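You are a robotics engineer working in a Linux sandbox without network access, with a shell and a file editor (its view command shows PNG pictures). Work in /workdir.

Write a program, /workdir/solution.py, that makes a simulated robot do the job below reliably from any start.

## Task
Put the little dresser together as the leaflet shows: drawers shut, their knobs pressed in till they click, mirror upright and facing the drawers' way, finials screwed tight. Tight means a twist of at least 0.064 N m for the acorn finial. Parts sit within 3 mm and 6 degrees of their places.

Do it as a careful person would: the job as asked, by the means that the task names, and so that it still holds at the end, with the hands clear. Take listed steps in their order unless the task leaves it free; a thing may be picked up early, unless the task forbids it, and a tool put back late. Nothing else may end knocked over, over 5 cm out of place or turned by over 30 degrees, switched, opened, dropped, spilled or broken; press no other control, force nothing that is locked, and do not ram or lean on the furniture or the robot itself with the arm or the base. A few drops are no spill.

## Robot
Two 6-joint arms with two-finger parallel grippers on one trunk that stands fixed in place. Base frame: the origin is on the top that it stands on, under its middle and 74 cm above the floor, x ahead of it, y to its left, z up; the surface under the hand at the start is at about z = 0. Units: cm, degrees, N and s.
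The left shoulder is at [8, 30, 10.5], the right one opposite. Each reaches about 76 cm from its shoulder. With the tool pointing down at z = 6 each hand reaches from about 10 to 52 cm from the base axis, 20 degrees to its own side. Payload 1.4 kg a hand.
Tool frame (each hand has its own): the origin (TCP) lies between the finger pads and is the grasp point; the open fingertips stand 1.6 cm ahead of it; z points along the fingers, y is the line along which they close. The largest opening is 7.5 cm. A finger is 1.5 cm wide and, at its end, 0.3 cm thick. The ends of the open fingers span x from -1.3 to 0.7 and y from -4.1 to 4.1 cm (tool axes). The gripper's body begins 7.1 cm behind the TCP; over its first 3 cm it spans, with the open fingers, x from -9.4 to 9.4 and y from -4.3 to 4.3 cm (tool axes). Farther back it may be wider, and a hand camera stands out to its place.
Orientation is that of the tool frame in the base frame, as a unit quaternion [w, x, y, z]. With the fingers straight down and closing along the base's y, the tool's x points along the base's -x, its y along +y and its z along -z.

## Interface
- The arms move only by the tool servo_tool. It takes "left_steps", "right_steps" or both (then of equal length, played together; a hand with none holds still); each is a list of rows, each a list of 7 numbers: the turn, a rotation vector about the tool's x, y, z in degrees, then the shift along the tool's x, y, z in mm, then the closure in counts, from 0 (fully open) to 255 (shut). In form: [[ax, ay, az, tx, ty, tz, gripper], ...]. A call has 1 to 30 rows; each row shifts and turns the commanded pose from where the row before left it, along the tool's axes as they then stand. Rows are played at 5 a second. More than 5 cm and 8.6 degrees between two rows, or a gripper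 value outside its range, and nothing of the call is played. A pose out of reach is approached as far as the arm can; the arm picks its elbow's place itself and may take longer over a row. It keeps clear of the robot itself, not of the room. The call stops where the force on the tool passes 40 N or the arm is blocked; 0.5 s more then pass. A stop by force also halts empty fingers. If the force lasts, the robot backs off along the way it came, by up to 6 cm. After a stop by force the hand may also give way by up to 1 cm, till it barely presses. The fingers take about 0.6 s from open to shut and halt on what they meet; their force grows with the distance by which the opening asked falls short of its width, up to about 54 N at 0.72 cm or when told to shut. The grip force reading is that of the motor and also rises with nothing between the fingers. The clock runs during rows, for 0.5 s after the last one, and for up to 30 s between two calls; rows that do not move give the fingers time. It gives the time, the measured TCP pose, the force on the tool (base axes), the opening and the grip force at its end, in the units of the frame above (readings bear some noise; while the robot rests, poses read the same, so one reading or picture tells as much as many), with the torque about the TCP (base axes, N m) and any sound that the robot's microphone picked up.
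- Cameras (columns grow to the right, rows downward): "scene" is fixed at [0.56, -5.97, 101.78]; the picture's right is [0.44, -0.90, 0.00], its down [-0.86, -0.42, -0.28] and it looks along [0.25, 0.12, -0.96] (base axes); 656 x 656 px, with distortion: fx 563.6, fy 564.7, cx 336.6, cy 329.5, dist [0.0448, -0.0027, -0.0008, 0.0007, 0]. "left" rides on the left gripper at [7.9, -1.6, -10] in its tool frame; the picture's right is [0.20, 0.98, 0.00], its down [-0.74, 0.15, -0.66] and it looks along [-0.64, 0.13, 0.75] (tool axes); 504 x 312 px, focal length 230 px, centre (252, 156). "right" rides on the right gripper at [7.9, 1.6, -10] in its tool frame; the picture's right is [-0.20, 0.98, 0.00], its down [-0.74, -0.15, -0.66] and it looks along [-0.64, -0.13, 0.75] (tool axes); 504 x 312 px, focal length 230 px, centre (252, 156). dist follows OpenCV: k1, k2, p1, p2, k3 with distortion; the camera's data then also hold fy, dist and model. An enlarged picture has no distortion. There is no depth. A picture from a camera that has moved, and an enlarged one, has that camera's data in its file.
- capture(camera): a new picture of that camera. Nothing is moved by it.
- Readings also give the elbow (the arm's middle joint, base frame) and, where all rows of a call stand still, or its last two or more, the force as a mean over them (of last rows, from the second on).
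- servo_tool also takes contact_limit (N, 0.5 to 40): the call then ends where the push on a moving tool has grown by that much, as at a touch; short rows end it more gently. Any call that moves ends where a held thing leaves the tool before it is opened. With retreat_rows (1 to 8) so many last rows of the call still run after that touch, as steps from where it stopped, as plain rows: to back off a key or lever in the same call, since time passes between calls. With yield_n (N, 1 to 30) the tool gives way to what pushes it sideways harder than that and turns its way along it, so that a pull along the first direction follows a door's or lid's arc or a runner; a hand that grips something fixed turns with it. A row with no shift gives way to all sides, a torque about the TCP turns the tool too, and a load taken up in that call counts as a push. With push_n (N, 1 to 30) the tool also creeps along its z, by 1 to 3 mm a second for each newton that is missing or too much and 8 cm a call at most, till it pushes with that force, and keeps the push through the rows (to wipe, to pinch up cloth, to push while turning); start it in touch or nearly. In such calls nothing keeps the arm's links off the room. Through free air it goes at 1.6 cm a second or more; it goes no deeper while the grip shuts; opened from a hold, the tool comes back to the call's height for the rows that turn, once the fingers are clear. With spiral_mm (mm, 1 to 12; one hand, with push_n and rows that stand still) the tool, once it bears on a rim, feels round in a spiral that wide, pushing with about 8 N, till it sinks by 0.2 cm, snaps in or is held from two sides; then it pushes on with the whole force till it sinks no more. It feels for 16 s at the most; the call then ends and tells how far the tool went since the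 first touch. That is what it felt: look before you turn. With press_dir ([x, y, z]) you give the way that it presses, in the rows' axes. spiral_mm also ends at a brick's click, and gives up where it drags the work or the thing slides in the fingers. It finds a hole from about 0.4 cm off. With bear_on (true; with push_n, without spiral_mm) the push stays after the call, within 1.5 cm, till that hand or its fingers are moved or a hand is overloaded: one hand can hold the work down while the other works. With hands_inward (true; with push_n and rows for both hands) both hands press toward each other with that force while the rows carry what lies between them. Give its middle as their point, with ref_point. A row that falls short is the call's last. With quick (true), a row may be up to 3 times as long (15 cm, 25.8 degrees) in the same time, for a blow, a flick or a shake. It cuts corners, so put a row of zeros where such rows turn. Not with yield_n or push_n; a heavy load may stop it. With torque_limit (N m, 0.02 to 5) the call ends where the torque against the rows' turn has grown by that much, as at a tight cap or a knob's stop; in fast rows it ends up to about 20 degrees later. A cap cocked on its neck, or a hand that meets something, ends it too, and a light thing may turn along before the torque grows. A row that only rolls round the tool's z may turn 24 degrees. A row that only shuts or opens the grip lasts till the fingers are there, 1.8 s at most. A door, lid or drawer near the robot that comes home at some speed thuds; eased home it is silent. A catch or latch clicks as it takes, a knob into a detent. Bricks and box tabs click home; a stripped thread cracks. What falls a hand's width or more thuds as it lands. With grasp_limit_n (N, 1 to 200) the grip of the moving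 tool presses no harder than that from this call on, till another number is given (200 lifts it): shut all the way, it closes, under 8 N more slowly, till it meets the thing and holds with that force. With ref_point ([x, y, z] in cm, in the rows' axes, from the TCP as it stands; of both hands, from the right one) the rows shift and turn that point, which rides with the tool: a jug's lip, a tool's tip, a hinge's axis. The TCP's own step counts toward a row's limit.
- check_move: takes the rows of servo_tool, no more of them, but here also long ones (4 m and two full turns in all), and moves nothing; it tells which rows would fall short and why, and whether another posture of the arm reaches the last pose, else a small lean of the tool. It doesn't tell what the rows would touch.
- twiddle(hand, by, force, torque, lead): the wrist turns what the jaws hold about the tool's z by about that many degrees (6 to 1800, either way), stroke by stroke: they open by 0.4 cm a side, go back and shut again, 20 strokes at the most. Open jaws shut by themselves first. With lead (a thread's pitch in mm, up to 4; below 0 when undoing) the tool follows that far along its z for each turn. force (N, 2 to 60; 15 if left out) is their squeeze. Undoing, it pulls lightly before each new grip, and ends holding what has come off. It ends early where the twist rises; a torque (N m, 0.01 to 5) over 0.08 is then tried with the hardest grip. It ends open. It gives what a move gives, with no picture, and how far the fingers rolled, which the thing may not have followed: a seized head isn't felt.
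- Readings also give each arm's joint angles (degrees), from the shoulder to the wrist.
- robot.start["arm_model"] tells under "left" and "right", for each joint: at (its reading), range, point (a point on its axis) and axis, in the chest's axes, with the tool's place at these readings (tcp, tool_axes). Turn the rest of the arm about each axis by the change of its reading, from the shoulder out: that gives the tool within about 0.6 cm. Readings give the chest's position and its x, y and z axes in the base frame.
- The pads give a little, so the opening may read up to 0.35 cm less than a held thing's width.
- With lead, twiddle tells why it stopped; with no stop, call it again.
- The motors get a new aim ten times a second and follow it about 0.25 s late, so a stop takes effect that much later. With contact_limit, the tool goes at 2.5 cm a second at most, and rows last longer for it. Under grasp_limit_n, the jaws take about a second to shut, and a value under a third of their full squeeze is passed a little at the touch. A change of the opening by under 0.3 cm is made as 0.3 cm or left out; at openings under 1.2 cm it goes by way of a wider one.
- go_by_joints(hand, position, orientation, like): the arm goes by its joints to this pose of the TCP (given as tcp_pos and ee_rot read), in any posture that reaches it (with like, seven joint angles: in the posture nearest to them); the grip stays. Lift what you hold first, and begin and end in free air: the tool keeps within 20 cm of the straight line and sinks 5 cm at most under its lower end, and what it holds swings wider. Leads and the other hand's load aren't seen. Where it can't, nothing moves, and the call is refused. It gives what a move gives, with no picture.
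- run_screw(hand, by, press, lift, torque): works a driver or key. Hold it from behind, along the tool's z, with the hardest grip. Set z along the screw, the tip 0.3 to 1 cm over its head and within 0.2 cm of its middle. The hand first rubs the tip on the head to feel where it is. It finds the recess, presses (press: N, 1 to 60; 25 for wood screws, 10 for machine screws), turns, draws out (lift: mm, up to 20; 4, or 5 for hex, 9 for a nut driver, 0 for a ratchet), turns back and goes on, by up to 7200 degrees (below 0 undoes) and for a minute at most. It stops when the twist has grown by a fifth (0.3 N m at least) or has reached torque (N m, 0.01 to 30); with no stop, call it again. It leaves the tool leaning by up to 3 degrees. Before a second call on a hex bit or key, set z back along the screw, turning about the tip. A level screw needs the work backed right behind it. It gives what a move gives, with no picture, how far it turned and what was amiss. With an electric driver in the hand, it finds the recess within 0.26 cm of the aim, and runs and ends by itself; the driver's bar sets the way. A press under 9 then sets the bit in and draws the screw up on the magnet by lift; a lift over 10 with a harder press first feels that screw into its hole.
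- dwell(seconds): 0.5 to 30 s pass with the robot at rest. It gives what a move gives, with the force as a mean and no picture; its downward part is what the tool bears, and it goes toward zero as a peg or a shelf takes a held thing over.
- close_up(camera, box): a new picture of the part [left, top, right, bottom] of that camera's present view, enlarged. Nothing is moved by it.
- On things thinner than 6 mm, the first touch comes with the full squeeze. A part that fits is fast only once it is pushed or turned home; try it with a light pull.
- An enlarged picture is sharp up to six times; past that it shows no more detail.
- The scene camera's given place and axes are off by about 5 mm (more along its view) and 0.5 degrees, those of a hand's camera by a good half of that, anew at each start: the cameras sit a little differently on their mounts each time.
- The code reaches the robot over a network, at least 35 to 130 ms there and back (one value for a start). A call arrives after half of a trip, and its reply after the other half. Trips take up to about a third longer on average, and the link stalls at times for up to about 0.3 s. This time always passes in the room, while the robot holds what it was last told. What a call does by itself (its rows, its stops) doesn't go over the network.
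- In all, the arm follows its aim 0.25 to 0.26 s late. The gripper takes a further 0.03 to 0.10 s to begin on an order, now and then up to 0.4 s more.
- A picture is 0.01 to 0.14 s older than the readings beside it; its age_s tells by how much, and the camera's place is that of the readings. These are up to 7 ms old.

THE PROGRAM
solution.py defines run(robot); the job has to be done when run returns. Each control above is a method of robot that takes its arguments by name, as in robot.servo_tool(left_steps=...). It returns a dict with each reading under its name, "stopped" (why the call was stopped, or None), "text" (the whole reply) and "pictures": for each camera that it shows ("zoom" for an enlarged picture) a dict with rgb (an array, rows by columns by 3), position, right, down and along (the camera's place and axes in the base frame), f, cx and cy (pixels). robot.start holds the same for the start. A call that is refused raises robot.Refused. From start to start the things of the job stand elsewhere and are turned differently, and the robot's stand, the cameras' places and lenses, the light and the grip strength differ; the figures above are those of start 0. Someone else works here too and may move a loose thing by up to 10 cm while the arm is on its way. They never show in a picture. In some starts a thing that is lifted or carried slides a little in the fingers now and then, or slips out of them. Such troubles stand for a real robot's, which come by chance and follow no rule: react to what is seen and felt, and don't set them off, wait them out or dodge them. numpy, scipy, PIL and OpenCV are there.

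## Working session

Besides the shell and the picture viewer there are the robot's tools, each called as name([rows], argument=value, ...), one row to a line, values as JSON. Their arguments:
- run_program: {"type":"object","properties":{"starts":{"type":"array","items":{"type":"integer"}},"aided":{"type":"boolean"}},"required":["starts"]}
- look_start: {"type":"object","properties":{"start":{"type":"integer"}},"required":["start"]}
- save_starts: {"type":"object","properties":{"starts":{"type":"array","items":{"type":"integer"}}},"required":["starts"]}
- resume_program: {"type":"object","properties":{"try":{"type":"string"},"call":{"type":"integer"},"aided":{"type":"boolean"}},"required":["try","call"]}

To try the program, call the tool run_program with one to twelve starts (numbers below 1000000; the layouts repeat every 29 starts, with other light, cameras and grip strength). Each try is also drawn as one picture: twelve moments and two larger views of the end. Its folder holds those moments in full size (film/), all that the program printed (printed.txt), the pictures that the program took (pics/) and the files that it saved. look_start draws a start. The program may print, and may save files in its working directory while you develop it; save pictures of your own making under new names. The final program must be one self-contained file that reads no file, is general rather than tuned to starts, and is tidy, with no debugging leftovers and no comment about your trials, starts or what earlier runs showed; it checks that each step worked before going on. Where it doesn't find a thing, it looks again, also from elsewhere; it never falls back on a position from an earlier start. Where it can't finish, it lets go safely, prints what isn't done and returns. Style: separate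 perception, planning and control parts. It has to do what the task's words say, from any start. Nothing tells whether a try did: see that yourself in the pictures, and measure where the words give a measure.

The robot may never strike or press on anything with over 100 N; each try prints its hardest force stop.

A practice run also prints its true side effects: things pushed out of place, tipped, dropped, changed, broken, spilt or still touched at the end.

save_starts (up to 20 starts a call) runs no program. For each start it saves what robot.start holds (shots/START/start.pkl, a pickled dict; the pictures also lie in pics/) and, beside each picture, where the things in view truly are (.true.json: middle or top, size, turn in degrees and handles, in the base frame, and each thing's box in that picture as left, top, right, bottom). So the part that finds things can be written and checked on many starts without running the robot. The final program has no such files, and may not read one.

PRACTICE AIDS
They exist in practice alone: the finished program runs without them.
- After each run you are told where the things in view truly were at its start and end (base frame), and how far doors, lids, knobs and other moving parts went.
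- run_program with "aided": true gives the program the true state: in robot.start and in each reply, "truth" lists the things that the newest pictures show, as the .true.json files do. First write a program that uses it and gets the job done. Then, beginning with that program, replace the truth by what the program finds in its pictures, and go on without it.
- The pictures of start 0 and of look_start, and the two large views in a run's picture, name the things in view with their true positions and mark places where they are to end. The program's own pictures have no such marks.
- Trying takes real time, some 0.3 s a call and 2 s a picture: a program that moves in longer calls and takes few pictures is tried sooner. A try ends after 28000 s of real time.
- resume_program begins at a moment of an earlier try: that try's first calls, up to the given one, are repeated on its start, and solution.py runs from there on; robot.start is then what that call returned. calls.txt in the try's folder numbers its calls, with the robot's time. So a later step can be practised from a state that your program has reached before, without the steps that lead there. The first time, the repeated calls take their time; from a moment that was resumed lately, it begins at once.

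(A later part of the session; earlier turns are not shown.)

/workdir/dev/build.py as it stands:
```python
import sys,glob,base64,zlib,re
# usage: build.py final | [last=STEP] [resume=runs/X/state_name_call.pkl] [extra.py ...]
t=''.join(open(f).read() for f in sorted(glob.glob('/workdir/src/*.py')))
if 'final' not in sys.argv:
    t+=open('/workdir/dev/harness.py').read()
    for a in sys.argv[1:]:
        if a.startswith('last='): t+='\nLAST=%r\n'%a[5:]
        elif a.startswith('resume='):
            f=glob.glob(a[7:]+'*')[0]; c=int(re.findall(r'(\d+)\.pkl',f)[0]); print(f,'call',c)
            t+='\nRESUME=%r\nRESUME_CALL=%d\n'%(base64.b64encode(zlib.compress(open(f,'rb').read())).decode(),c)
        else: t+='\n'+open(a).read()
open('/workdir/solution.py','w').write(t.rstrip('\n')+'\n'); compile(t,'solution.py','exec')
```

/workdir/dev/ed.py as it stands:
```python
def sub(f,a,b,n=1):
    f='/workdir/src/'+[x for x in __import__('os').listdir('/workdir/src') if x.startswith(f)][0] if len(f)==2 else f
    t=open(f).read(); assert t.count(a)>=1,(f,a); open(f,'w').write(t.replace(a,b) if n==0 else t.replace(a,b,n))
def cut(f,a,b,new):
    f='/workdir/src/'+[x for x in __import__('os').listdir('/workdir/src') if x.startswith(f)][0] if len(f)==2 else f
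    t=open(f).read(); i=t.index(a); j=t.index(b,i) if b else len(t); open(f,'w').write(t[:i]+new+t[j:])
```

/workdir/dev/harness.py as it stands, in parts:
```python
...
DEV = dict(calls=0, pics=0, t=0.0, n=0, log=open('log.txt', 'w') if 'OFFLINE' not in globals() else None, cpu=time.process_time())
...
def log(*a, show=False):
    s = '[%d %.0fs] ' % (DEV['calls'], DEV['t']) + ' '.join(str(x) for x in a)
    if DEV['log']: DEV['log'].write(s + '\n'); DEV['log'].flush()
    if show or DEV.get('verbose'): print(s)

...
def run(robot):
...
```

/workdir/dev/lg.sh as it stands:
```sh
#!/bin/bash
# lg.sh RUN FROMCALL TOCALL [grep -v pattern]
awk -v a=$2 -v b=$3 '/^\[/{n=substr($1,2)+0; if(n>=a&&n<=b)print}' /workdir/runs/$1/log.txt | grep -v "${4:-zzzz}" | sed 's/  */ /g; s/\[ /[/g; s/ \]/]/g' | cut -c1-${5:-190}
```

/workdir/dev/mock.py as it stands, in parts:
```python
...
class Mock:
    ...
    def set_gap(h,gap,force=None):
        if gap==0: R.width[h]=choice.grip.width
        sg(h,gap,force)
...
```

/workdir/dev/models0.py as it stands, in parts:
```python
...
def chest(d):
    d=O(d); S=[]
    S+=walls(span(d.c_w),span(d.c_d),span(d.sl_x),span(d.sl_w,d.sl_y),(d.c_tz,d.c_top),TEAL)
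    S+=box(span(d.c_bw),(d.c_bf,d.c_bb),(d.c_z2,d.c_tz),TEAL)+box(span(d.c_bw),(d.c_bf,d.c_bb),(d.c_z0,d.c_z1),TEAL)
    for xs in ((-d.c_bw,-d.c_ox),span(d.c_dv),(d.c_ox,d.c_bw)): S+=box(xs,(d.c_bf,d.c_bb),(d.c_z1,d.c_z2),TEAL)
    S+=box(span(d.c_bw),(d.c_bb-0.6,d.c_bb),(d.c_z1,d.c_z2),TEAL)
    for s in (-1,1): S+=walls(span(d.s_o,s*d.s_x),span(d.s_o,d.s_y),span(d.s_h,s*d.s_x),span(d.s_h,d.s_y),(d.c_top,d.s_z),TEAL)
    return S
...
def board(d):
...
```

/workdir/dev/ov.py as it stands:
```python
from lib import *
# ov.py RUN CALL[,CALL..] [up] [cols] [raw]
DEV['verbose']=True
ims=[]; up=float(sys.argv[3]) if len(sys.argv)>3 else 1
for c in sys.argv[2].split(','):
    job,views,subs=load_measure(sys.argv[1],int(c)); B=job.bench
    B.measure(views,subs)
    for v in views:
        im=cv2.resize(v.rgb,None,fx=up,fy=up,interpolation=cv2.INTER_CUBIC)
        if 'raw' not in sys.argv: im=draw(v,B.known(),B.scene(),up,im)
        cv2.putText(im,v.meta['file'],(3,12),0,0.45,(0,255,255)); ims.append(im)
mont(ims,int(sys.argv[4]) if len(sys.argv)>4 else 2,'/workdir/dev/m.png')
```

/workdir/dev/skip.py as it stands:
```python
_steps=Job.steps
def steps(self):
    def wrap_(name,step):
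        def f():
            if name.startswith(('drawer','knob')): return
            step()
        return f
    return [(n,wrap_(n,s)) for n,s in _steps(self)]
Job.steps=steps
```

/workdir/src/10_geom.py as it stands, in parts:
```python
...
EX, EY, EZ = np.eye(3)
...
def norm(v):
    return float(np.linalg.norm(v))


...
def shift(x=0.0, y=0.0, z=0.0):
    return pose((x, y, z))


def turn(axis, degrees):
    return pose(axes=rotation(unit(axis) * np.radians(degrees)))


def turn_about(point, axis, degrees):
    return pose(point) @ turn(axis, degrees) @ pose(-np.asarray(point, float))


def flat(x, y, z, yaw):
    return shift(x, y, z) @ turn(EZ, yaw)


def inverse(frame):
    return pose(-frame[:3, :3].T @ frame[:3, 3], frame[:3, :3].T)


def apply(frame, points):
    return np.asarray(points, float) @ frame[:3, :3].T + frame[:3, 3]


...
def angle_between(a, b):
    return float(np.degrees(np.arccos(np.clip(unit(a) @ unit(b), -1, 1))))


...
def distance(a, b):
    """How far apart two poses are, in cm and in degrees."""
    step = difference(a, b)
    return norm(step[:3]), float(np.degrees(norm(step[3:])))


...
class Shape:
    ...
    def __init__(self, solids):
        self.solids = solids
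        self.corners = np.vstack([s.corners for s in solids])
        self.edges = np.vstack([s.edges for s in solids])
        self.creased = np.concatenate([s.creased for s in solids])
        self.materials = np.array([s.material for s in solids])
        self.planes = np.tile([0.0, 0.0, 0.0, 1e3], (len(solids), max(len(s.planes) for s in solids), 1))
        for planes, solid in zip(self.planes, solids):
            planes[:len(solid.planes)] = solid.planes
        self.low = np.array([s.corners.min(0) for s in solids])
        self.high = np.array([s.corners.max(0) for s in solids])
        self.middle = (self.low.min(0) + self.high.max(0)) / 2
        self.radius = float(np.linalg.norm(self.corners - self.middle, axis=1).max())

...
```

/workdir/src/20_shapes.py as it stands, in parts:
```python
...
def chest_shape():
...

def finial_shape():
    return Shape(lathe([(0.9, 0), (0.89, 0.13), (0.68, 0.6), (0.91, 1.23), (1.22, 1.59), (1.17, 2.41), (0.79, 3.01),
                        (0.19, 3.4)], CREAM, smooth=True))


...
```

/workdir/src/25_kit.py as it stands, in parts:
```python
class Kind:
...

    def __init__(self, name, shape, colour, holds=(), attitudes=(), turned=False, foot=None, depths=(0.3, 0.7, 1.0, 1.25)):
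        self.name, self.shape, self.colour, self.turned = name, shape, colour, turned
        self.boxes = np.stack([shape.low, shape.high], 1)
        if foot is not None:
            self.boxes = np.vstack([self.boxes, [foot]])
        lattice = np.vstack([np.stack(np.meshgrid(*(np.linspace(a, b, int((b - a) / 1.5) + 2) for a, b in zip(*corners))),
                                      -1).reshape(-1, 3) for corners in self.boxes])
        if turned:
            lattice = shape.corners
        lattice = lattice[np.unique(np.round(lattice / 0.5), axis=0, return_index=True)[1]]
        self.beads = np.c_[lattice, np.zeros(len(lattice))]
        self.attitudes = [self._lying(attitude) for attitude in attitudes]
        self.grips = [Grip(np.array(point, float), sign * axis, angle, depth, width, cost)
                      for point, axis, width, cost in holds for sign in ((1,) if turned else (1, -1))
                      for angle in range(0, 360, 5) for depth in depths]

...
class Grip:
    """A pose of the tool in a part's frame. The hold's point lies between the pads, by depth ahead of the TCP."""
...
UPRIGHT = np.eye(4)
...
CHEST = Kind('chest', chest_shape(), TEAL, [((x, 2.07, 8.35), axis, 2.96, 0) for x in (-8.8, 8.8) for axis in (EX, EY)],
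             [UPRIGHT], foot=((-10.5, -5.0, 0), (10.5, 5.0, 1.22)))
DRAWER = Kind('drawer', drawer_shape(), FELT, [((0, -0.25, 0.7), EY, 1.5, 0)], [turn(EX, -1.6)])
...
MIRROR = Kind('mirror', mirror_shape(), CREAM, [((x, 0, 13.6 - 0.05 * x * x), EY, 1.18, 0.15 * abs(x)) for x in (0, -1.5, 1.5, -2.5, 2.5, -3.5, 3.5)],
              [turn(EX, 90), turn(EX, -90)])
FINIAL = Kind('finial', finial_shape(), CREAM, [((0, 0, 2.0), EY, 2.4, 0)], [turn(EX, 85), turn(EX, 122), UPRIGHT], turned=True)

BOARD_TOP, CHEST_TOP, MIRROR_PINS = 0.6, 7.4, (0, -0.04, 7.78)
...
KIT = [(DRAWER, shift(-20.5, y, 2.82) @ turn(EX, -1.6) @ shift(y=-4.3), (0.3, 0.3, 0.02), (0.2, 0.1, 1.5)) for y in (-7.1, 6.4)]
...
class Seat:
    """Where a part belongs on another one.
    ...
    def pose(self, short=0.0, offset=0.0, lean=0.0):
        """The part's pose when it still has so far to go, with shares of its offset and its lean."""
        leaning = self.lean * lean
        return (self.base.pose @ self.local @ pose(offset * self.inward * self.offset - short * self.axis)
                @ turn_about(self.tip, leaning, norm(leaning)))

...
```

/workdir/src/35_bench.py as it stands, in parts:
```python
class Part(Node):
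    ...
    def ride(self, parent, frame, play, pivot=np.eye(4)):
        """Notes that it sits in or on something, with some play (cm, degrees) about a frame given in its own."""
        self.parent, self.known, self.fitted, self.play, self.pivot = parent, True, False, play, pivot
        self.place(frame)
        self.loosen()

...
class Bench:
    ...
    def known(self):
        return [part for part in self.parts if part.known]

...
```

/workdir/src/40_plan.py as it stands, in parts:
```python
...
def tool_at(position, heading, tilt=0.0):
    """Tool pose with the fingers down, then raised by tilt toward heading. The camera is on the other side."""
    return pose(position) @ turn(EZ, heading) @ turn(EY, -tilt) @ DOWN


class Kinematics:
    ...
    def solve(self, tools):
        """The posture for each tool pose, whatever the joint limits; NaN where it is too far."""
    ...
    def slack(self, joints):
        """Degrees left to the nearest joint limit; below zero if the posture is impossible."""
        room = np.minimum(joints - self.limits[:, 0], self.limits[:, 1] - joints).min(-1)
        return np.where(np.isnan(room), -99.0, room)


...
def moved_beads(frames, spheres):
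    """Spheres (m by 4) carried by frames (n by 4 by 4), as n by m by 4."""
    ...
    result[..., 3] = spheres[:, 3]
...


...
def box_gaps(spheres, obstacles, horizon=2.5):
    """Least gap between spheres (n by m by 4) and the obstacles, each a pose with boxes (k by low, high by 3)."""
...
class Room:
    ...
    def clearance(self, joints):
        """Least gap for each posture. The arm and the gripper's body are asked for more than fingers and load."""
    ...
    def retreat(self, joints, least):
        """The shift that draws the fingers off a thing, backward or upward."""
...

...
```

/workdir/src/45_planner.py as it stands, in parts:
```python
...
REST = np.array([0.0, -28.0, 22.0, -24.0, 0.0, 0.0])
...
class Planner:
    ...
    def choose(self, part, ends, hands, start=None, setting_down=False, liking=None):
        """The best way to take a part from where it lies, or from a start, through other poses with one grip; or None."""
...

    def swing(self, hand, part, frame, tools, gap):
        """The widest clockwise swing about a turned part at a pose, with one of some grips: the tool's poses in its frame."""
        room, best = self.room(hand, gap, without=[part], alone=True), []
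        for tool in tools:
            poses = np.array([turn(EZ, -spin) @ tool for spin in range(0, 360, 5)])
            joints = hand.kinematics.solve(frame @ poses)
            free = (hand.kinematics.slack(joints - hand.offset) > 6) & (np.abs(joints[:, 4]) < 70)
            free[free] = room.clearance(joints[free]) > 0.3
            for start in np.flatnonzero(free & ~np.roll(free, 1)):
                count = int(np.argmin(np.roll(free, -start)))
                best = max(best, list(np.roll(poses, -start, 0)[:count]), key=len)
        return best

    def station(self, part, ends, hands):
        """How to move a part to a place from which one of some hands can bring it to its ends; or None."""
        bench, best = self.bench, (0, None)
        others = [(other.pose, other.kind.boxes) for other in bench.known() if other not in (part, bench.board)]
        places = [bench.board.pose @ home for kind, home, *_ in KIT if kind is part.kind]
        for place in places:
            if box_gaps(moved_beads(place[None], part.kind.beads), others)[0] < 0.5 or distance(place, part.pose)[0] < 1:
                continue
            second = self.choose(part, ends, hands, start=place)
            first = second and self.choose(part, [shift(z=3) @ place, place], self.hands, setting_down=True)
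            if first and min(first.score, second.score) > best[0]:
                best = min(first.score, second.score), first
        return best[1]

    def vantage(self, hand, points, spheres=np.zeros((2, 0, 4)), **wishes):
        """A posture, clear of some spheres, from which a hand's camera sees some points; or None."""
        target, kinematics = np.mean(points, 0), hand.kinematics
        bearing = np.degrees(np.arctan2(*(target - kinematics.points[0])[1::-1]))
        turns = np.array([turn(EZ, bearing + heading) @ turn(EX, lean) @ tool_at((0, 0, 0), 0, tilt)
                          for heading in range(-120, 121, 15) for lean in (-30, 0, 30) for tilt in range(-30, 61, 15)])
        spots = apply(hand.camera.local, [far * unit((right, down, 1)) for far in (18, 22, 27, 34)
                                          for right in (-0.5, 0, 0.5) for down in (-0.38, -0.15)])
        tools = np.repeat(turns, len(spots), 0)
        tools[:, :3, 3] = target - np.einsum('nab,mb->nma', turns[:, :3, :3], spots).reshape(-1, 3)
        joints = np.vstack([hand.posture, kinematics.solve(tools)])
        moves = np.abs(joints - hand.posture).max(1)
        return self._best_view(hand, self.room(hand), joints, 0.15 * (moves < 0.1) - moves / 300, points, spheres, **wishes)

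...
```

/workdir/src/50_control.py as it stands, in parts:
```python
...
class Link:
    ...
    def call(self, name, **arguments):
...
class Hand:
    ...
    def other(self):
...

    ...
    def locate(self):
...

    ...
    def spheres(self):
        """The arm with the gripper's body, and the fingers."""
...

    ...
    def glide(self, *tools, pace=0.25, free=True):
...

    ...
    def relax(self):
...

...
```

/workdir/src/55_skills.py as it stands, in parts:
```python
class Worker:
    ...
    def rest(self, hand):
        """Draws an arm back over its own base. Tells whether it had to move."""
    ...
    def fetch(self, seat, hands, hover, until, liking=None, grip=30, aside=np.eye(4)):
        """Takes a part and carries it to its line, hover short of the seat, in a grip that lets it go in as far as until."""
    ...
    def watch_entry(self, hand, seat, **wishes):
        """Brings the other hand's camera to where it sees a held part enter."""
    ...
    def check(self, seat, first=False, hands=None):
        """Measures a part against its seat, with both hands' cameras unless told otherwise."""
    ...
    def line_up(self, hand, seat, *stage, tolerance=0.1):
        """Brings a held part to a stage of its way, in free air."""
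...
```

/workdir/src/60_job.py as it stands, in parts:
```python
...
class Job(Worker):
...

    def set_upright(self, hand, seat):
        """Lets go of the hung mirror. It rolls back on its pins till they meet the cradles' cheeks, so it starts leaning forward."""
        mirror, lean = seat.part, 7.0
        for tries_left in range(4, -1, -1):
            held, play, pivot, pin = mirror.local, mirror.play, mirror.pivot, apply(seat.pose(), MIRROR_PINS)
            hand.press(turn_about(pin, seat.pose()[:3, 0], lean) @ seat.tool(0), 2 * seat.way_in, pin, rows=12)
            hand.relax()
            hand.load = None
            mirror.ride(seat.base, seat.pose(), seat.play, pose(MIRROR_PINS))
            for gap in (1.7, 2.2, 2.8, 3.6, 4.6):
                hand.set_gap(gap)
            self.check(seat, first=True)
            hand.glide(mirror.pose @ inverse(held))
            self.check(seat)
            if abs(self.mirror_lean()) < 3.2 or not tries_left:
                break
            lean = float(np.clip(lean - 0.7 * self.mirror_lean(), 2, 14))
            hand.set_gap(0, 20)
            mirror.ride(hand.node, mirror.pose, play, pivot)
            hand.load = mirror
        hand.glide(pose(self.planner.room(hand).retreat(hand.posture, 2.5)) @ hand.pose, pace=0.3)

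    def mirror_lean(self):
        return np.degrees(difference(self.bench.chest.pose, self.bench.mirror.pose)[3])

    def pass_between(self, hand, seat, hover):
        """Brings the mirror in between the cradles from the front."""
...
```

```bash
cd /workdir; python3 dev/build.py last=mirror resume=runs/030_start17/state_mirror dev/skip.py; cat > dev/x.py <<'E'
def fin(self):
    B=self.bench
    for h in self.link.hands: h.joints=REST.copy(); h.locate()
    for i,h in ((0,self.link.left),(1,self.link.right)):
        f=B.finials[0]; seat=Seat(f,B.posts[i],shift(z=14.45),-EZ,(0,0,0),1.05,0.15,((0.05,0.05,0.3),(3,3,0)))
        room=self.planner.room(h,3.4,without=[f],alone=True)
        print('\npost',i,seat.pose()[:3,3],[p.name for p in B.known()])
        for tilt in (20,30,45,60,75,90):
            s=''
            for heading in range(-180,180,10):
                tool=pose(apply(seat.pose(),(0,0,2.0)))@turn(EZ,heading)@Grip(np.zeros(3),-EY,-tilt,0.7,2.4,0).tool
                tool=tool_at(apply(seat.pose(),(0,0,2.0)),heading,tilt)@shift(0.1,0,-0.7)
                q=h.kinematics.solve(tool); sl=h.kinematics.slack(q)
                if sl<6: s+='.' if sl<-50 else str(int(np.argmin(np.minimum(q-h.kinematics.limits[:,0],h.kinematics.limits[:,1]-q)))); continue
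                if room.clearance(q)[0]>0.3: s+='#' if abs(q[4])<70 else 'w'; continue
                arm,gr,fi,tools=room.body.spheres(np.atleast_2d(q),room.gap)
                g={n:box_gaps(x,room.obstacles)[0]-m for n,x,m in (('a',arm[:,3:],0.3),('g',gr,0.3),('f',fi,0))}
                n=min(g,key=g.get); s+=n if g[n]<0.3 else 's'
            print(tilt,s)
_steps2=Job.steps
Job.steps=lambda self:_steps2(self)+[('fin',lambda:fin(self))]
E
cd dev; python3 mock.py skip.py x.py 17
```

```text
runs/030_start17/state_mirror_211.pkl call 211
17 [11 21s] TIGHT right -0.1 ['travel', 'take', 'take', 'fetch']
[97 247s] TIGHT left -0.1 ['lift', 'fetch', 'put_mirror', 'f']
[98 249s] TIGHT left -0.1 ['travel', 'fetch', 'put_mirror', 'f']

post 0 [37.26  9.38 21.69] ['board', 'chest', 'drawer', 'drawer', 'knob', 'knob', 'rail', 'post', 'post', 'mirror', 'finial', 'finial']
20 .......3333333333333333.............
30 .......3333###fffff3333.............
45 .......33#####fffffff333............
60 ......333#####ffffffff33............
75 .......33w####ffffffff3.............
90 .........4w###fffffff...............

post 1 [36.95 -8.21 21.69] ['board', 'chest', 'drawer', 'drawer', 'knob', 'knob', 'rail', 'post', 'post', 'mirror', 'finial', 'finial']
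20 ...............33333333333333.......
30 ..............3333fffff###3333......
45 ..............33fffffff#####33......
60 .............333fffffff#####333.....
75 ..............33fffffff####ww3......
90 ................4ffffff###ww........
[122 306s] end pics 66 cpu 6 wall 6
```

resume_program(try="030_start17", call=211, aided=true)

```text
start 17: the program ran to its end; ended at 527 s after 132 calls; force stops 0; side effects: none; picture: runs/033_start17/film.png
truly, at the start (base frame, cm): little teal chest middle [27.0, 1.1, 4.9], turned -18.0 degrees; little drawer middle [23.7, 19.3, 2.8], turned -91.0 degrees; little drawer middle [37.2, 19.1, 2.8], turned -91.0 degrees; scalloped rail middle [27.7, -24.8, 2.4], turned -91.0 degrees; mirror post middle [20.8, -19.2, 8.4], turned -91.0 degrees; arched mirror middle [35.7, -24.9, 7.8], turned -91.0 degrees; brass drawer knob middle [23.2, 30.3, 2.4], turned -91.0 degrees; brass drawer knob middle [31.2, 30.2, 2.4], turned -91.0 degrees; acorn finial middle [12.6, -21.1, 1.2], turned 139.0 degrees; acorn finial middle [29.4, -13.1, 1.8], turned -109.0 degrees; dresser leaflet middle [57.6, -18.3, 13.3], turned -90.0 degrees; yellow t-shirt middle [58.9, 15.6, 3.5], its own corners (two of the hem, then the upper outer ends) [[61.3, 9.6, 0.1], [56.6, 14.7, 0.1], [60.0, 26.2, 0.1], [62.8, 18.0, 0.1]], the middle of its top edge [61.0, 17.2, 7.7], 17% lying open; dresser project board middle [30.5, -1.3, 1.4], turned -91.0 degrees
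truly, at the end (base frame, cm): little teal chest middle [34.8, -1.6, 4.9], turned -92.0 degrees; little drawer middle [23.7, 19.2, 2.8], turned -91.0 degrees; little drawer middle [37.2, 19.1, 2.8], turned -91.0 degrees; scalloped rail middle [36.8, -1.7, 8.9], turned -92.0 degrees; mirror post middle [37.1, 6.6, 15.0], turned -93.0 degrees; mirror post middle [36.5, -10.0, 15.0], turned 88.0 degrees; arched mirror middle [36.7, -1.7, 18.6], turned -92.0 degrees; brass drawer knob middle [23.2, 30.3, 2.4], turned -91.0 degrees; brass drawer knob middle [31.2, 30.2, 2.4], turned -91.0 degrees; acorn finial middle [12.6, -21.1, 1.2], turned 139.0 degrees; dresser project board middle [30.5, -1.3, 1.4], turned -91.0 degrees; dresser leaflet middle [57.6, -18.3, 13.3], turned -90.0 degrees; yellow t-shirt middle [58.9, 15.6, 3.5], its own corners (two of the hem, then the upper outer ends) [[61.3, 9.6, 0.1], [56.6, 14.7, 0.1], [60.0, 26.2, 0.1], [62.8, 18.0, 0.1]], the middle of its top edge [61.0, 17.2, 7.7], 17% lying open
[343 527s] end pics 54 cpu 13 wall 391
```

```bash
cd /workdir; dev/lg.sh 033_start17 211 345 'measure\|glide\|gap' 150 | tail -42; ls runs/033_start17 | grep state
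```

```text
[211 351s] == mirror
[211 351s] take mirror right z [0.02 0.77 -0.64] x [0.02 -0.64 -0.77] depth 0.3 score 5.96
[212 352s] near limit right [-5.8 8.1 2.1 -1.2 50.1 91.8]
[214 362s] travel right to [35.58 -22.44 17.73] q [-5. 5. 3. -5. 50. 97.] left [-0.49 -0.49 0.62 0.31 1.2 1.44] cpu 0.1
[215 362s] near limit right [-5.8 8.3 2.8 -3.9 51.2 92.5]
[219 367s] near limit right [-6. 8.5 3.6 -4.3 52.1 93.6]
[220 369s] near limit right [-6. 7.3 0.8 -1.9 52.1 92.4]
[223 379s] travel left to [27.39 30.23 19.5] q [0. -28. 22. -24. 0. 0.] left [-0.35 0.34 0.15 -0.35 -0.24 0.25] cpu 0.1
[223 379s] near limit right [-6. 7.2 2.7 -4. 52.6 93.7]
[225 390s] travel right to [33.69 0.93 27.51] q [37. 13. -27. -23. 36. 38.] left [-0.15 -0.47 -0.23 -1.04 -0.02 -0.51] cpu 0.4
[226 396s] travel left to [27.41 0.85 23.36] q [-60. -24. 30. -68. 26. 47.] left [0.1 -0.17 -0.27 -0.04 0.28 -0.35] cpu 0.2
[230 396s] check mirror in -0.24 tip -0.41 aside [0.2 -3.3 0.] turn [-0.7 -1.3 -0.4]
[235 401s] check mirror in -0.98 tip -0.99 aside [0.06 -1.77 0.] turn [-0.3 -0.1 -0.2]
[240 405s] check mirror in -0.75 tip -0.77 aside [0.01 -1.64 0.] turn [-0.1 -0.1 -0.1]
[243 408s] check mirror in -1.02 tip -1.01 aside [0.13 -0.12 0.] turn [-0.3 0.1 0.4]
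[247 408s] check mirror in -1.01 tip -0.98 aside [0.1 0.02 0.] turn [-0.4 0.2 -0.1]
[252 413s] check mirror in -1.07 tip -0.72 aside [-0.03 -0.06 0.] turn [0.4 2.5 0.8]
[254 419s] press right [0. -0. -0.6] () moved [-0.09 -0.07 -0.36] turned [-0.2 0.5 0.1]
[255 422s] press right [-0. -0.6 -0.6] () moved [-0.12 -0.03 -0.13] turned [-0.4 0.7 0.2]
[256 426s] press right [-0. -0.4 -1.5] (0.2, 14) moved [-0.18 -0.27 -0.23] turned [-0.9 1. 0.]
[257 429s] press right [-0. -0.4 -1.5] (0.1, 14) moved [-0.04 -0.13 0.29] turned [-0.2 0.4 -0.3]
[259 429s] check mirror in 0.84 tip 0.75 aside [0.48 0.02 0.] turn [0.4 -0.6 0.]
[264 433s] check mirror in 0.92 tip 0.99 aside [-0.02 -0.04 0.] turn [0.3 0.5 -0.2]
[266 440s] press right [0. -0. -1.5] (0.15, 12) moved [0.06 -0.14 -0.17] turned [-0.1 0. -0.]
[268 440s] check mirror in 2.81 tip 2.78 aside [-0.03 -0.03 -0.] turn [-0.7 -0.2 0.6]
[269 444s] press right [0. -0. -2.] () moved [-0.14 -0.08 0.07] turned [0.3 0.6 0.1]
[279 450s] check mirror in 2.76 tip 2.77 aside [0.08 0.04 -0.] turn [-7.3 0.1 -0.]
[282 455s] check mirror in 2.74 tip 2.76 aside [0.09 0.04 0.] turn [-7.4 0.1 -0.]
[284 462s] press right [0. -0. -2.] () moved [-0.05 0.24 -0.11] turned [0.8 0.7 -0.1]
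[294 469s] check mirror in 2.75 tip 2.76 aside [0.03 0.03 -0.] turn [-2.5 0.1 0.1]
[297 474s] check mirror in 2.75 tip 2.76 aside [0.03 0.03 -0.] turn [-5.6 0.1 0.]
[299 481s] press right [-0. -0. -2.] () moved [-0.14 0.14 0.02] turned [0.7 0.5 -0.]
[309 487s] check mirror in 2.74 tip 2.74 aside [-0.01 -0.02 0.] turn [2.4 0. 0.1]
[312 491s] check mirror in 2.78 tip 2.79 aside [0.01 -0.05 -0.] turn [-5.8 0.1 0.2]
[314 498s] press right [-0. -0. -2.] () moved [-0.02 0.11 0.19] turned [0.8 0.8 0.1]
[324 505s] check mirror in 2.78 tip 2.78 aside [0. 0.06 -0.] turn [8.3 0. 0.2]
[327 508s] check mirror in 2.79 tip 2.79 aside [0.01 0.06 -0.] turn [8.2 0. 0.2]
[329 515s] press right [-0. -0. -2.] () moved [0.06 0.04 -0.03] turned [-0.1 -0.1 0.2]
[339 522s] check mirror in 2.75 tip 2.76 aside [-0.01 0.02 -0.] turn [6.2 0.1 0.2]
[342 524s] check mirror in 2.75 tip 2.76 aside [0.01 0.02 -0.] turn [4.9 0.1 0.1]
[343 527s] end pics 54 cpu 13 wall 391
state_end_343.pkl
state_mirror_211.pkl
```

View /workdir/runs/033_start17/film.png

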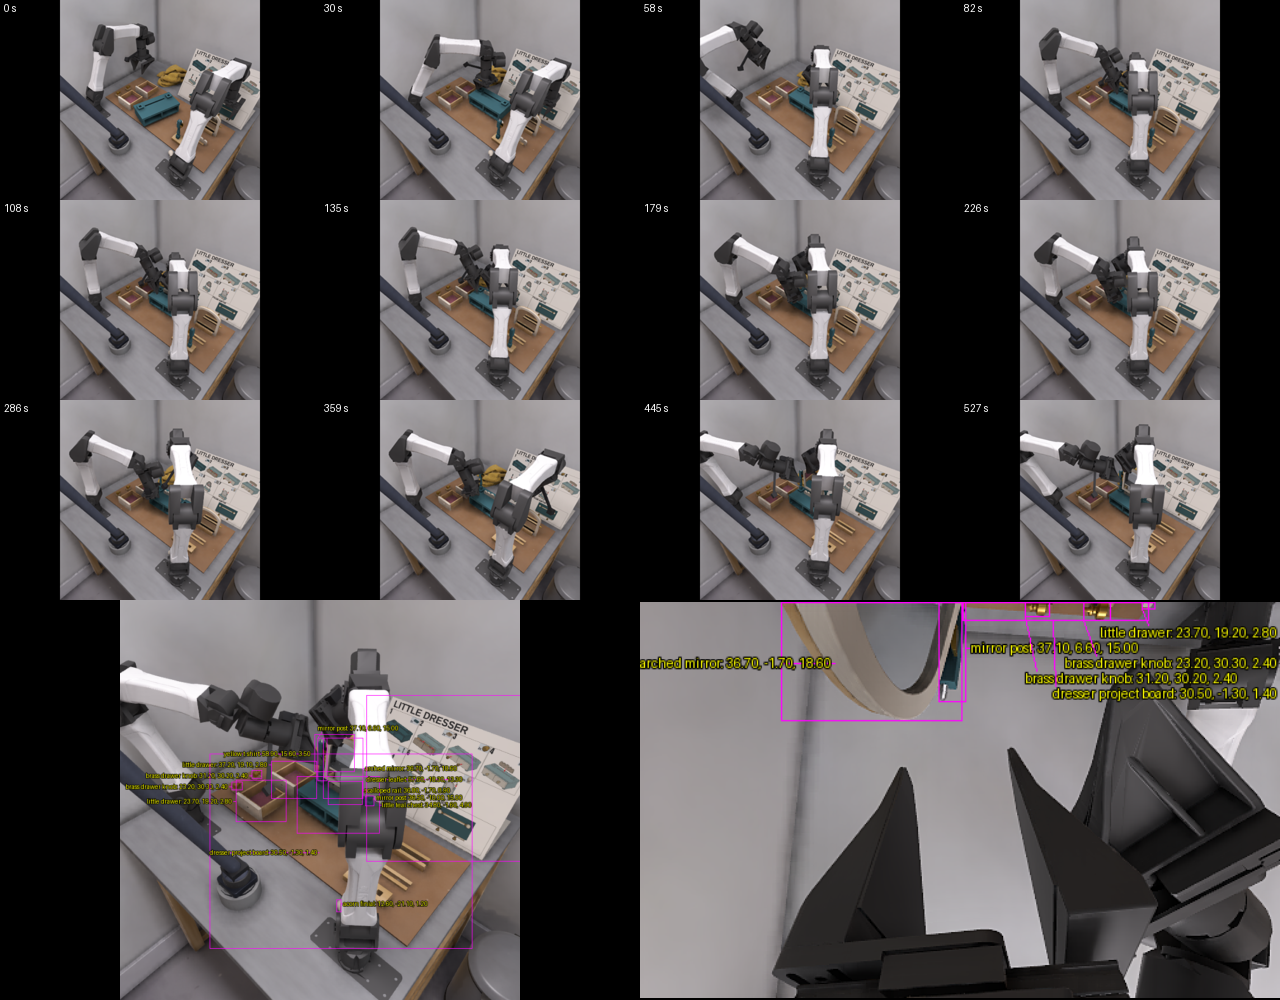

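```bash
cd /workdir/dev; cat > /tmp/e.py <<'E'
from ed import *
sub('25','''turned=False, foot=None, depths=(0.3, 0.7, 1.0, 1.25)):
        self.name, self.shape, self.colour, self.turned = name, shape, colour, turned
        self.boxes = np.stack([shape.low, shape.high], 1)
        if foot is not None:
            self.boxes = np.vstack([self.boxes, [foot]])
''','''turned=False, boxes=None, depths=(0.3, 0.7, 1.0, 1.25)):
        self.name, self.shape, self.colour, self.turned = name, shape, colour, turned
        self.boxes = shape.boxes if boxes is None else np.array(boxes, float)
''')
sub('25','''[UPRIGHT], foot=((-10.5, -5.0, 0), (10.5, 5.0, 1.22)))''','''[UPRIGHT], boxes=[*chest_shape().boxes, ((-10.5, -5.0, 0), (10.5, 5.0, 1.22))])''')
sub('25','''              [turn(EX, 90), turn(EX, -90)])
FINIAL''','''              [turn(EX, 90), turn(EX, -90)], boxes=mirror_boxes())
FINIAL''')
sub('10','''        self.middle = (self.low.min(0) + self.high.max(0)) / 2
''','''        self.boxes = np.stack([self.low, self.high], 1)
        self.middle = (self.low.min(0) + self.high.max(0)) / 2
''')
sub('20','''def finial_shape():''','''def mirror_boxes():
    """Steps that follow the mirror's arch, and its pins."""
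    angles = np.linspace(0, np.pi / 2, 11)
    halves, tops = 6.7 * np.cos(angles[:-1] + 0.04), 10.15 + 4.25 * np.sin(angles[1:] - 0.04)
    steps = [((-half, -0.58, low), (half, 0.6, high)) for half, low, high in zip(halves, np.r_[0, tops], tops)]
    return steps + [((-7.9, -0.3, 7.52), (7.9, 0.22, 8.04))]


def finial_shape():''')
cut('45','    def station(','    def vantage(','''    def station(self, part, ends, hands):
        """How to move a part to a place from which one of some hands can bring it to its ends; or None."""
        bench, kind, best = self.bench, part.kind, (0, None)
        others = [(other.pose, other.kind.boxes) for other in bench.known() if other not in (part, bench.board)]
        holders = [home for other, home, *_ in KIT if other is kind]
        spots = sorted(itertools.product((0, -6, 6, -13, 13, -21), (-11, -6, 0)), key=lambda spot: abs(spot[0]) + 0.3 * spot[1])
        open_places = [[flat(x, y, BOARD_TOP, yaw) @ attitude for attitude in kind.attitudes[::-1]
                        for yaw in ([0] if kind.turned and attitude[2, 2] > 0.99 else range(0, 360, 45))] for x, y in spots]
        for places, margin in [(holders, 0.5)] + [(places, 2.4) for places in open_places]:
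            for place in (bench.board.pose @ place for place in places):
                if box_gaps(moved_beads(place[None], kind.beads), others)[0] < margin or distance(place, part.pose)[0] < 1:
                    continue
                second = self.choose(part, ends, hands, start=place)
                first = second and self.choose(part, [shift(z=3) @ place, place], self.hands, setting_down=True)
                if first and min(first.score, second.score) > best[0]:
                    best = min(first.score, second.score), first
            if best[1]:
                break
        return best[1]

''')
cut('60','    def set_upright(','    def mirror_lean(','''    def set_upright(self, hand, seat):
        """Lets go of the hung mirror. It would roll backward on its pins, so they are set down against the rear cheeks."""
        mirror, lean = seat.part, 1.5
        for tries_left in range(5, -1, -1):
            held, play, pivot = mirror.local, mirror.play, mirror.pivot
            aim = seat.pose() @ shift(y=0.55) @ turn_about(MIRROR_PINS, EX, lean) @ inverse(held)
            hand.relax()
            hand.glide(shift(z=0.3) @ hand.pose, shift(z=0.3) @ aim, pace=0.08, free=False)
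            hand.glide(shift(z=-0.15) @ aim, pace=0.05, free=False)
            hand.relax()
            hand.load = None
            mirror.ride(seat.base, seat.pose(), seat.play, pose(MIRROR_PINS))
            for gap in (1.7, 2.3, 3.2, 4.6):
                hand.set_gap(gap)
            self.check(seat, first=True)
            hand.glide(mirror.pose @ inverse(held))
            self.check(seat)
            if abs(self.mirror_lean()) < 3.2 or not tries_left:
                break
            lean = float(np.clip(lean - 0.5 * self.mirror_lean(), -2, 10))
            hand.set_gap(0, 20)
            mirror.ride(hand.node, mirror.pose, play, pivot)
            hand.load = mirror
        hand.glide(pose(self.planner.room(hand).retreat(hand.posture, 2.5)) @ hand.pose, pace=0.3)

''')
E
cp /tmp/e.py e_.py; python3 e_.py; sed -i 's/without=\[f\],alone=True)/without=[f],alone=True)/; s/shift(0.1,0,-0.7)/shift(0.0,0,-1.0)/' x.py; python3 mock.py skip.py x.py 17
```

```text
17 [11 21s] TIGHT right -0.1 ['travel', 'take', 'take', 'fetch']
[92 237s] TIGHT left 0.4 ['take', 'take', 'fetch']
[93 239s] TIGHT left 0.4 ['settle', 'take', 'take']

post 0 [37.26  9.38 21.69] ['board', 'chest', 'drawer', 'drawer', 'knob', 'knob', 'rail', 'post', 'post', 'mirror', 'finial', 'finial']
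20 ........33333333333333..............
30 .......3333########3333.............
45 .......33############333............
60 .......33##########ff333............
75 .......33w#########fff3.............
90 .........4w#######fff...............

post 1 [36.95 -8.21 21.69] ['board', 'chest', 'drawer', 'drawer', 'knob', 'knob', 'rail', 'post', 'post', 'mirror', 'finial', 'finial']
20 ...............33333333333333.......
30 ..............3333########3333......
45 ..............33############33......
60 .............333f###########333.....
75 ..............33ff#########w33......
90 ................4f########w4........
[121 302s] end pics 66 cpu 7 wall 7
```

```bash
cd /workdir/dev; cat > e_.py <<'E'
from ed import *
cut('45','    def swing(','    def station(','''    def swing(self, hand, part, frame, tools, gap):
        """The widest clockwise swing about a turned part at a pose, with one of some grips, as poses of the tool."""
        room, best = self.room(hand, gap, without=[part], alone=True), []
        for tool in tools:
            poses = np.array([frame @ turn(EZ, -spin) @ tool for spin in range(0, 360, 5)])
            joints = hand.kinematics.solve(poses)
            free = (hand.kinematics.slack(joints - hand.offset) > 7) & (np.abs(joints[:, 4]) < 70)
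            free[free] = room.clearance(joints[free]) > 0.3
            for start in np.flatnonzero(free & ~np.roll(free, 1)):
                count = int(np.argmin(np.roll(free, -start)))
                best = max(best, list(np.roll(poses, -start, 0)[:count]), key=len)
        return best

''')
sub('60','''    def steps(self):''','''    def finial_seat(self, index, finial):
        return Seat(finial, self.bench.posts[index], shift(z=14.45), -EZ, (0, 0, 0), 1.05, 0.15, ((0.03, 0.03, 0.3), (1.5, 1.5, 0)))

    def steps(self):''')
E
python3 e_.py; cat > x1.py <<'E'
def tr(job,name='finial'):
    r=job.link.call('capture',camera='scene')
    for h in job.link.hands: 
        r2=job.link.call('capture',camera=h.side)
        for t in r2.get('truth') or []:
            if any(n in t['name'] for n in name.split()): log('TRUTH',h.side,{k:v for k,v in t.items() if k not in ('box','size')})
def fin(self):
    B=self.bench; hand=self.link.right
    for h in self.link.hands: self.rest(h)
    log([ (f.known, f.pose[:3,3]) for f in B.finials])
    finial=min([f for f in B.finials if f.known],key=lambda f:norm(f.middle-B.posts[1].middle))
    seat=self.finial_seat(1,finial); DEV['seat']=self.seat=seat
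    ahead=B.chest.pose[:3,1]
    self.fetch(seat,[hand],seat.depth+1.8,0,liking=lambda tool:-angle_between(tool[:3,2]*(1,1,0),turn(EZ,60)[:3,:3]@ahead)/60,grip=20)
    self.watch_entry(hand,seat,across=seat.entry-hand.camera.pose[:3,3])
    self.check(seat,first=True)
    self.line_up(hand,seat,seat.depth+0.35)
    tr(self,'finial post mirror')
_steps2=Job.steps
Job.steps=lambda self:_steps2(self)+[('fin',lambda:fin(self))]
E
cat > x2.py <<'E'
for _n in ('chest','drawer','knob','rail','post','mirror','finial'): pass
E
python3 - <<'E'
import subprocess
print(subprocess.run('cd /workdir; cat dev/build.py; python3 dev/build.py last=fin resume=runs/033_start17/state_end dev/skip.py dev/x1.py',shell=True,capture_output=True,text=True).stdout)
E
```

```text
import sys,glob,base64,zlib,re
# usage: build.py final | [last=STEP] [resume=runs/X/state_name_call.pkl] [extra.py ...]
t=''.join(open(f).read() for f in sorted(glob.glob('/workdir/src/*.py')))
if 'final' not in sys.argv:
    t+=open('/workdir/dev/harness.py').read()
    for a in sys.argv[1:]:
        if a.startswith('last='): t+='\nLAST=%r\n'%a[5:]
        elif a.startswith('resume='):
            f=glob.glob(a[7:]+'*')[0]; c=int(re.findall(r'(\d+)\.pkl',f)[0]); print(f,'call',c)
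            t+='\nRESUME=%r\nRESUME_CALL=%d\n'%(base64.b64encode(zlib.compress(open(f,'rb').read())).decode(),c)
        else: t+='\n'+open(a).read()
open('/workdir/solution.py','w').write(t.rstrip('\n')+'\n'); compile(t,'solution.py','exec')
runs/033_start17/state_end_343.pkl call 343
```

resume_program(try="033_start17", call=343, aided=true)

```text
start 17: the program ran to its end; ended at 618 s after 42 calls; force stops 0; side effects: mini finial0 is still touched; picture: runs/034_start17/film.png
truly, at the start (base frame, cm): little teal chest middle [27.0, 1.1, 4.9], turned -18.0 degrees; little drawer middle [23.7, 19.3, 2.8], turned -91.0 degrees; little drawer middle [37.2, 19.1, 2.8], turned -91.0 degrees; scalloped rail middle [27.7, -24.8, 2.4], turned -91.0 degrees; mirror post middle [20.8, -19.2, 8.4], turned -91.0 degrees; arched mirror middle [35.7, -24.9, 7.8], turned -91.0 degrees; brass drawer knob middle [23.2, 30.3, 2.4], turned -91.0 degrees; brass drawer knob middle [31.2, 30.2, 2.4], turned -91.0 degrees; acorn finial middle [12.6, -21.1, 1.2], turned 139.0 degrees; acorn finial middle [29.4, -13.1, 1.8], turned -109.0 degrees; dresser leaflet middle [57.6, -18.3, 13.3], turned -90.0 degrees; yellow t-shirt middle [58.9, 15.6, 3.5], its own corners (two of the hem, then the upper outer ends) [[61.3, 9.6, 0.1], [56.6, 14.7, 0.1], [60.0, 26.2, 0.1], [62.8, 18.0, 0.1]], the middle of its top edge [61.0, 17.2, 7.7], 17% lying open; dresser project board middle [30.5, -1.3, 1.4], turned -91.0 degrees
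truly, at the end (base frame, cm): little teal chest middle [34.8, -1.6, 4.9], turned -92.0 degrees; little drawer middle [23.7, 19.2, 2.8], turned -91.0 degrees; little drawer middle [37.2, 19.1, 2.8], turned -91.0 degrees; mirror post middle [37.1, 6.6, 15.0], turned -93.0 degrees; mirror post middle [36.5, -10.0, 15.0], turned 88.0 degrees; arched mirror middle [36.7, -1.7, 18.6], turned -92.0 degrees; brass drawer knob middle [23.2, 30.3, 2.4], turned -91.0 degrees; brass drawer knob middle [31.2, 30.2, 2.4], turned -91.0 degrees; acorn finial middle [37.6, -10.0, 25.8], turned -62.0 degrees; dresser project board middle [30.5, -1.3, 1.4], turned -91.0 degrees; dresser leaflet middle [57.6, -18.3, 13.3], turned -90.0 degrees; yellow t-shirt middle [58.9, 15.6, 3.5], its own corners (two of the hem, then the upper outer ends) [[61.3, 9.6, 0.1], [56.6, 14.7, 0.1], [60.0, 26.2, 0.1], [62.8, 18.0, 0.1]], the middle of its top edge [61.0, 17.2, 7.7], 17% lying open
[385 618s] FAILED fin Trouble('the finial or its seat is not where it was')
[385 618s] end pics 12 cpu 16 wall 134
```

```bash
cd /workdir; dev/lg.sh 034_start17 343 390 'glide' 170 | tail -30; python3 dev/ov.py 034_start17 385 1 2
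```

```text
[343 527s] == fin
[344 531s] travel left to [27.68 30.11 19.77] q [0. -28. 22. -24. 0. 0.] left [-0.01 0.6 0.26 0.39 -0.29 0.13] cpu 0.1
[345 537s] travel right to [27.49 -29.89 19.68] q [0. -28. 22. -24. 0. 0.] left [-0.47 0.32 0.48 -0.33 0.17 -0.41] cpu 0.1
[345 537s] [(True, array([12.73, -21.1 , -0.])), (False, array([0., 0., 0.]))]
[345 537s] take finial right z [-0.03 0. -1.] x [-1. 0.01 0.03] depth 1.25 score 6.86
[346 549s] gap right 3.8 None -> 3.83 0.1
[347 552s] travel right to [12.76 -21.17 6.83] q [37. -28. 49. -20. 1. -38.] left [0.86 -0.6 0.36 -0.43 -0.35 -0.29] cpu 0.0
[349 552s] measure 2 finial ev 0.55/229 mv 0.51/2.4 hands 0.00/0.0 0.15/0.2 cpu 0.2
[351 554s] measure 1 finial ev 0.53/155 mv 0.08/0.2 hands 0.00/0.0 0.03/0.1 cpu 0.1
[353 558s] gap right 0 30 -> 2.3 26.0
[357 571s] travel right to [19.35 -1.12 6.7] q [76. 8. 22. -31. -5. 104.] left [0.19 0.9 -0.02 -0.42 0.26 -0.17] cpu 0.1
[359 571s] measure 2 finial ev 0.40/327 mv 0.84/2.7 hands 0.00/0.0 0.21/0.5 cpu 0.2
[364 578s] gap right 3.9 None -> 3.91 0.1
[365 579s] take finial right z [0.39 0.66 -0.64] x [-0.32 -0.55 -0.77] depth 0.3 score 6.72
[366 581s] gap right 3.8 None -> 3.91 0.0
[368 589s] travel right to [18.9 -1.11 6.58] q [68. -20. 57. -86. -6. -5.] left [-0.57 -0.12 0.03 -0.03 -0.24 0.18] cpu 0.1
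[370 589s] measure 2 finial ev 0.37/195 mv 0.35/1.8 hands 0.00/0.0 0.36/1.2 cpu 0.5
[372 592s] measure 1 finial ev 0.37/116 mv 0.08/0.2 hands 0.00/0.0 0.10/0.1 cpu 0.1
[375 597s] gap right 0 20 -> 2.39 15.9
[379 609s] travel right to [36.56 -10.56 26.34] q [23. -7. -1. -38. 26. 22.] left [-0.76 -0.11 -0.09 -0.46 1.01 1.3] cpu 0.1
[381 618s] travel left to [27.99 -11.93 21.49] q [-72. 13. -8. -53. 24. -19.] left [-0.09 -0.39 -0.2 -0.03 0.72 0.06] cpu 0.4
[385 618s] measure 4 finial ev 0.00/0 mv 0.48/0.9 ABSENT post ev 0.68/626 mv 0.13/1.0 chest ev 0.00/0 mv 0.13/0.2 ABSENT hands 0.19/0.4 0.48/0.9 cpu 1.1
[385 618s] check finial in -1.46 tip -1.46 aside [-0.37 -0.3 0.] turn [1.5 0.8 -2.4]
[385 618s] FAILED fin Trouble('the finial or its seat is not where it was')
[385 618s] Traceback (most recent call last):
[385 618s] end pics 12 cpu 16 wall 134
[0 0s]   measure 4 finial ev 0.00/0 mv 0.48/0.9 ABSENT post ev 0.68/626 mv 0.13/1.0 chest ev 0.00/0 mv 0.13/0.2 ABSENT hands 0.19/0.4 0.48/0.9 cpu 2.2
```

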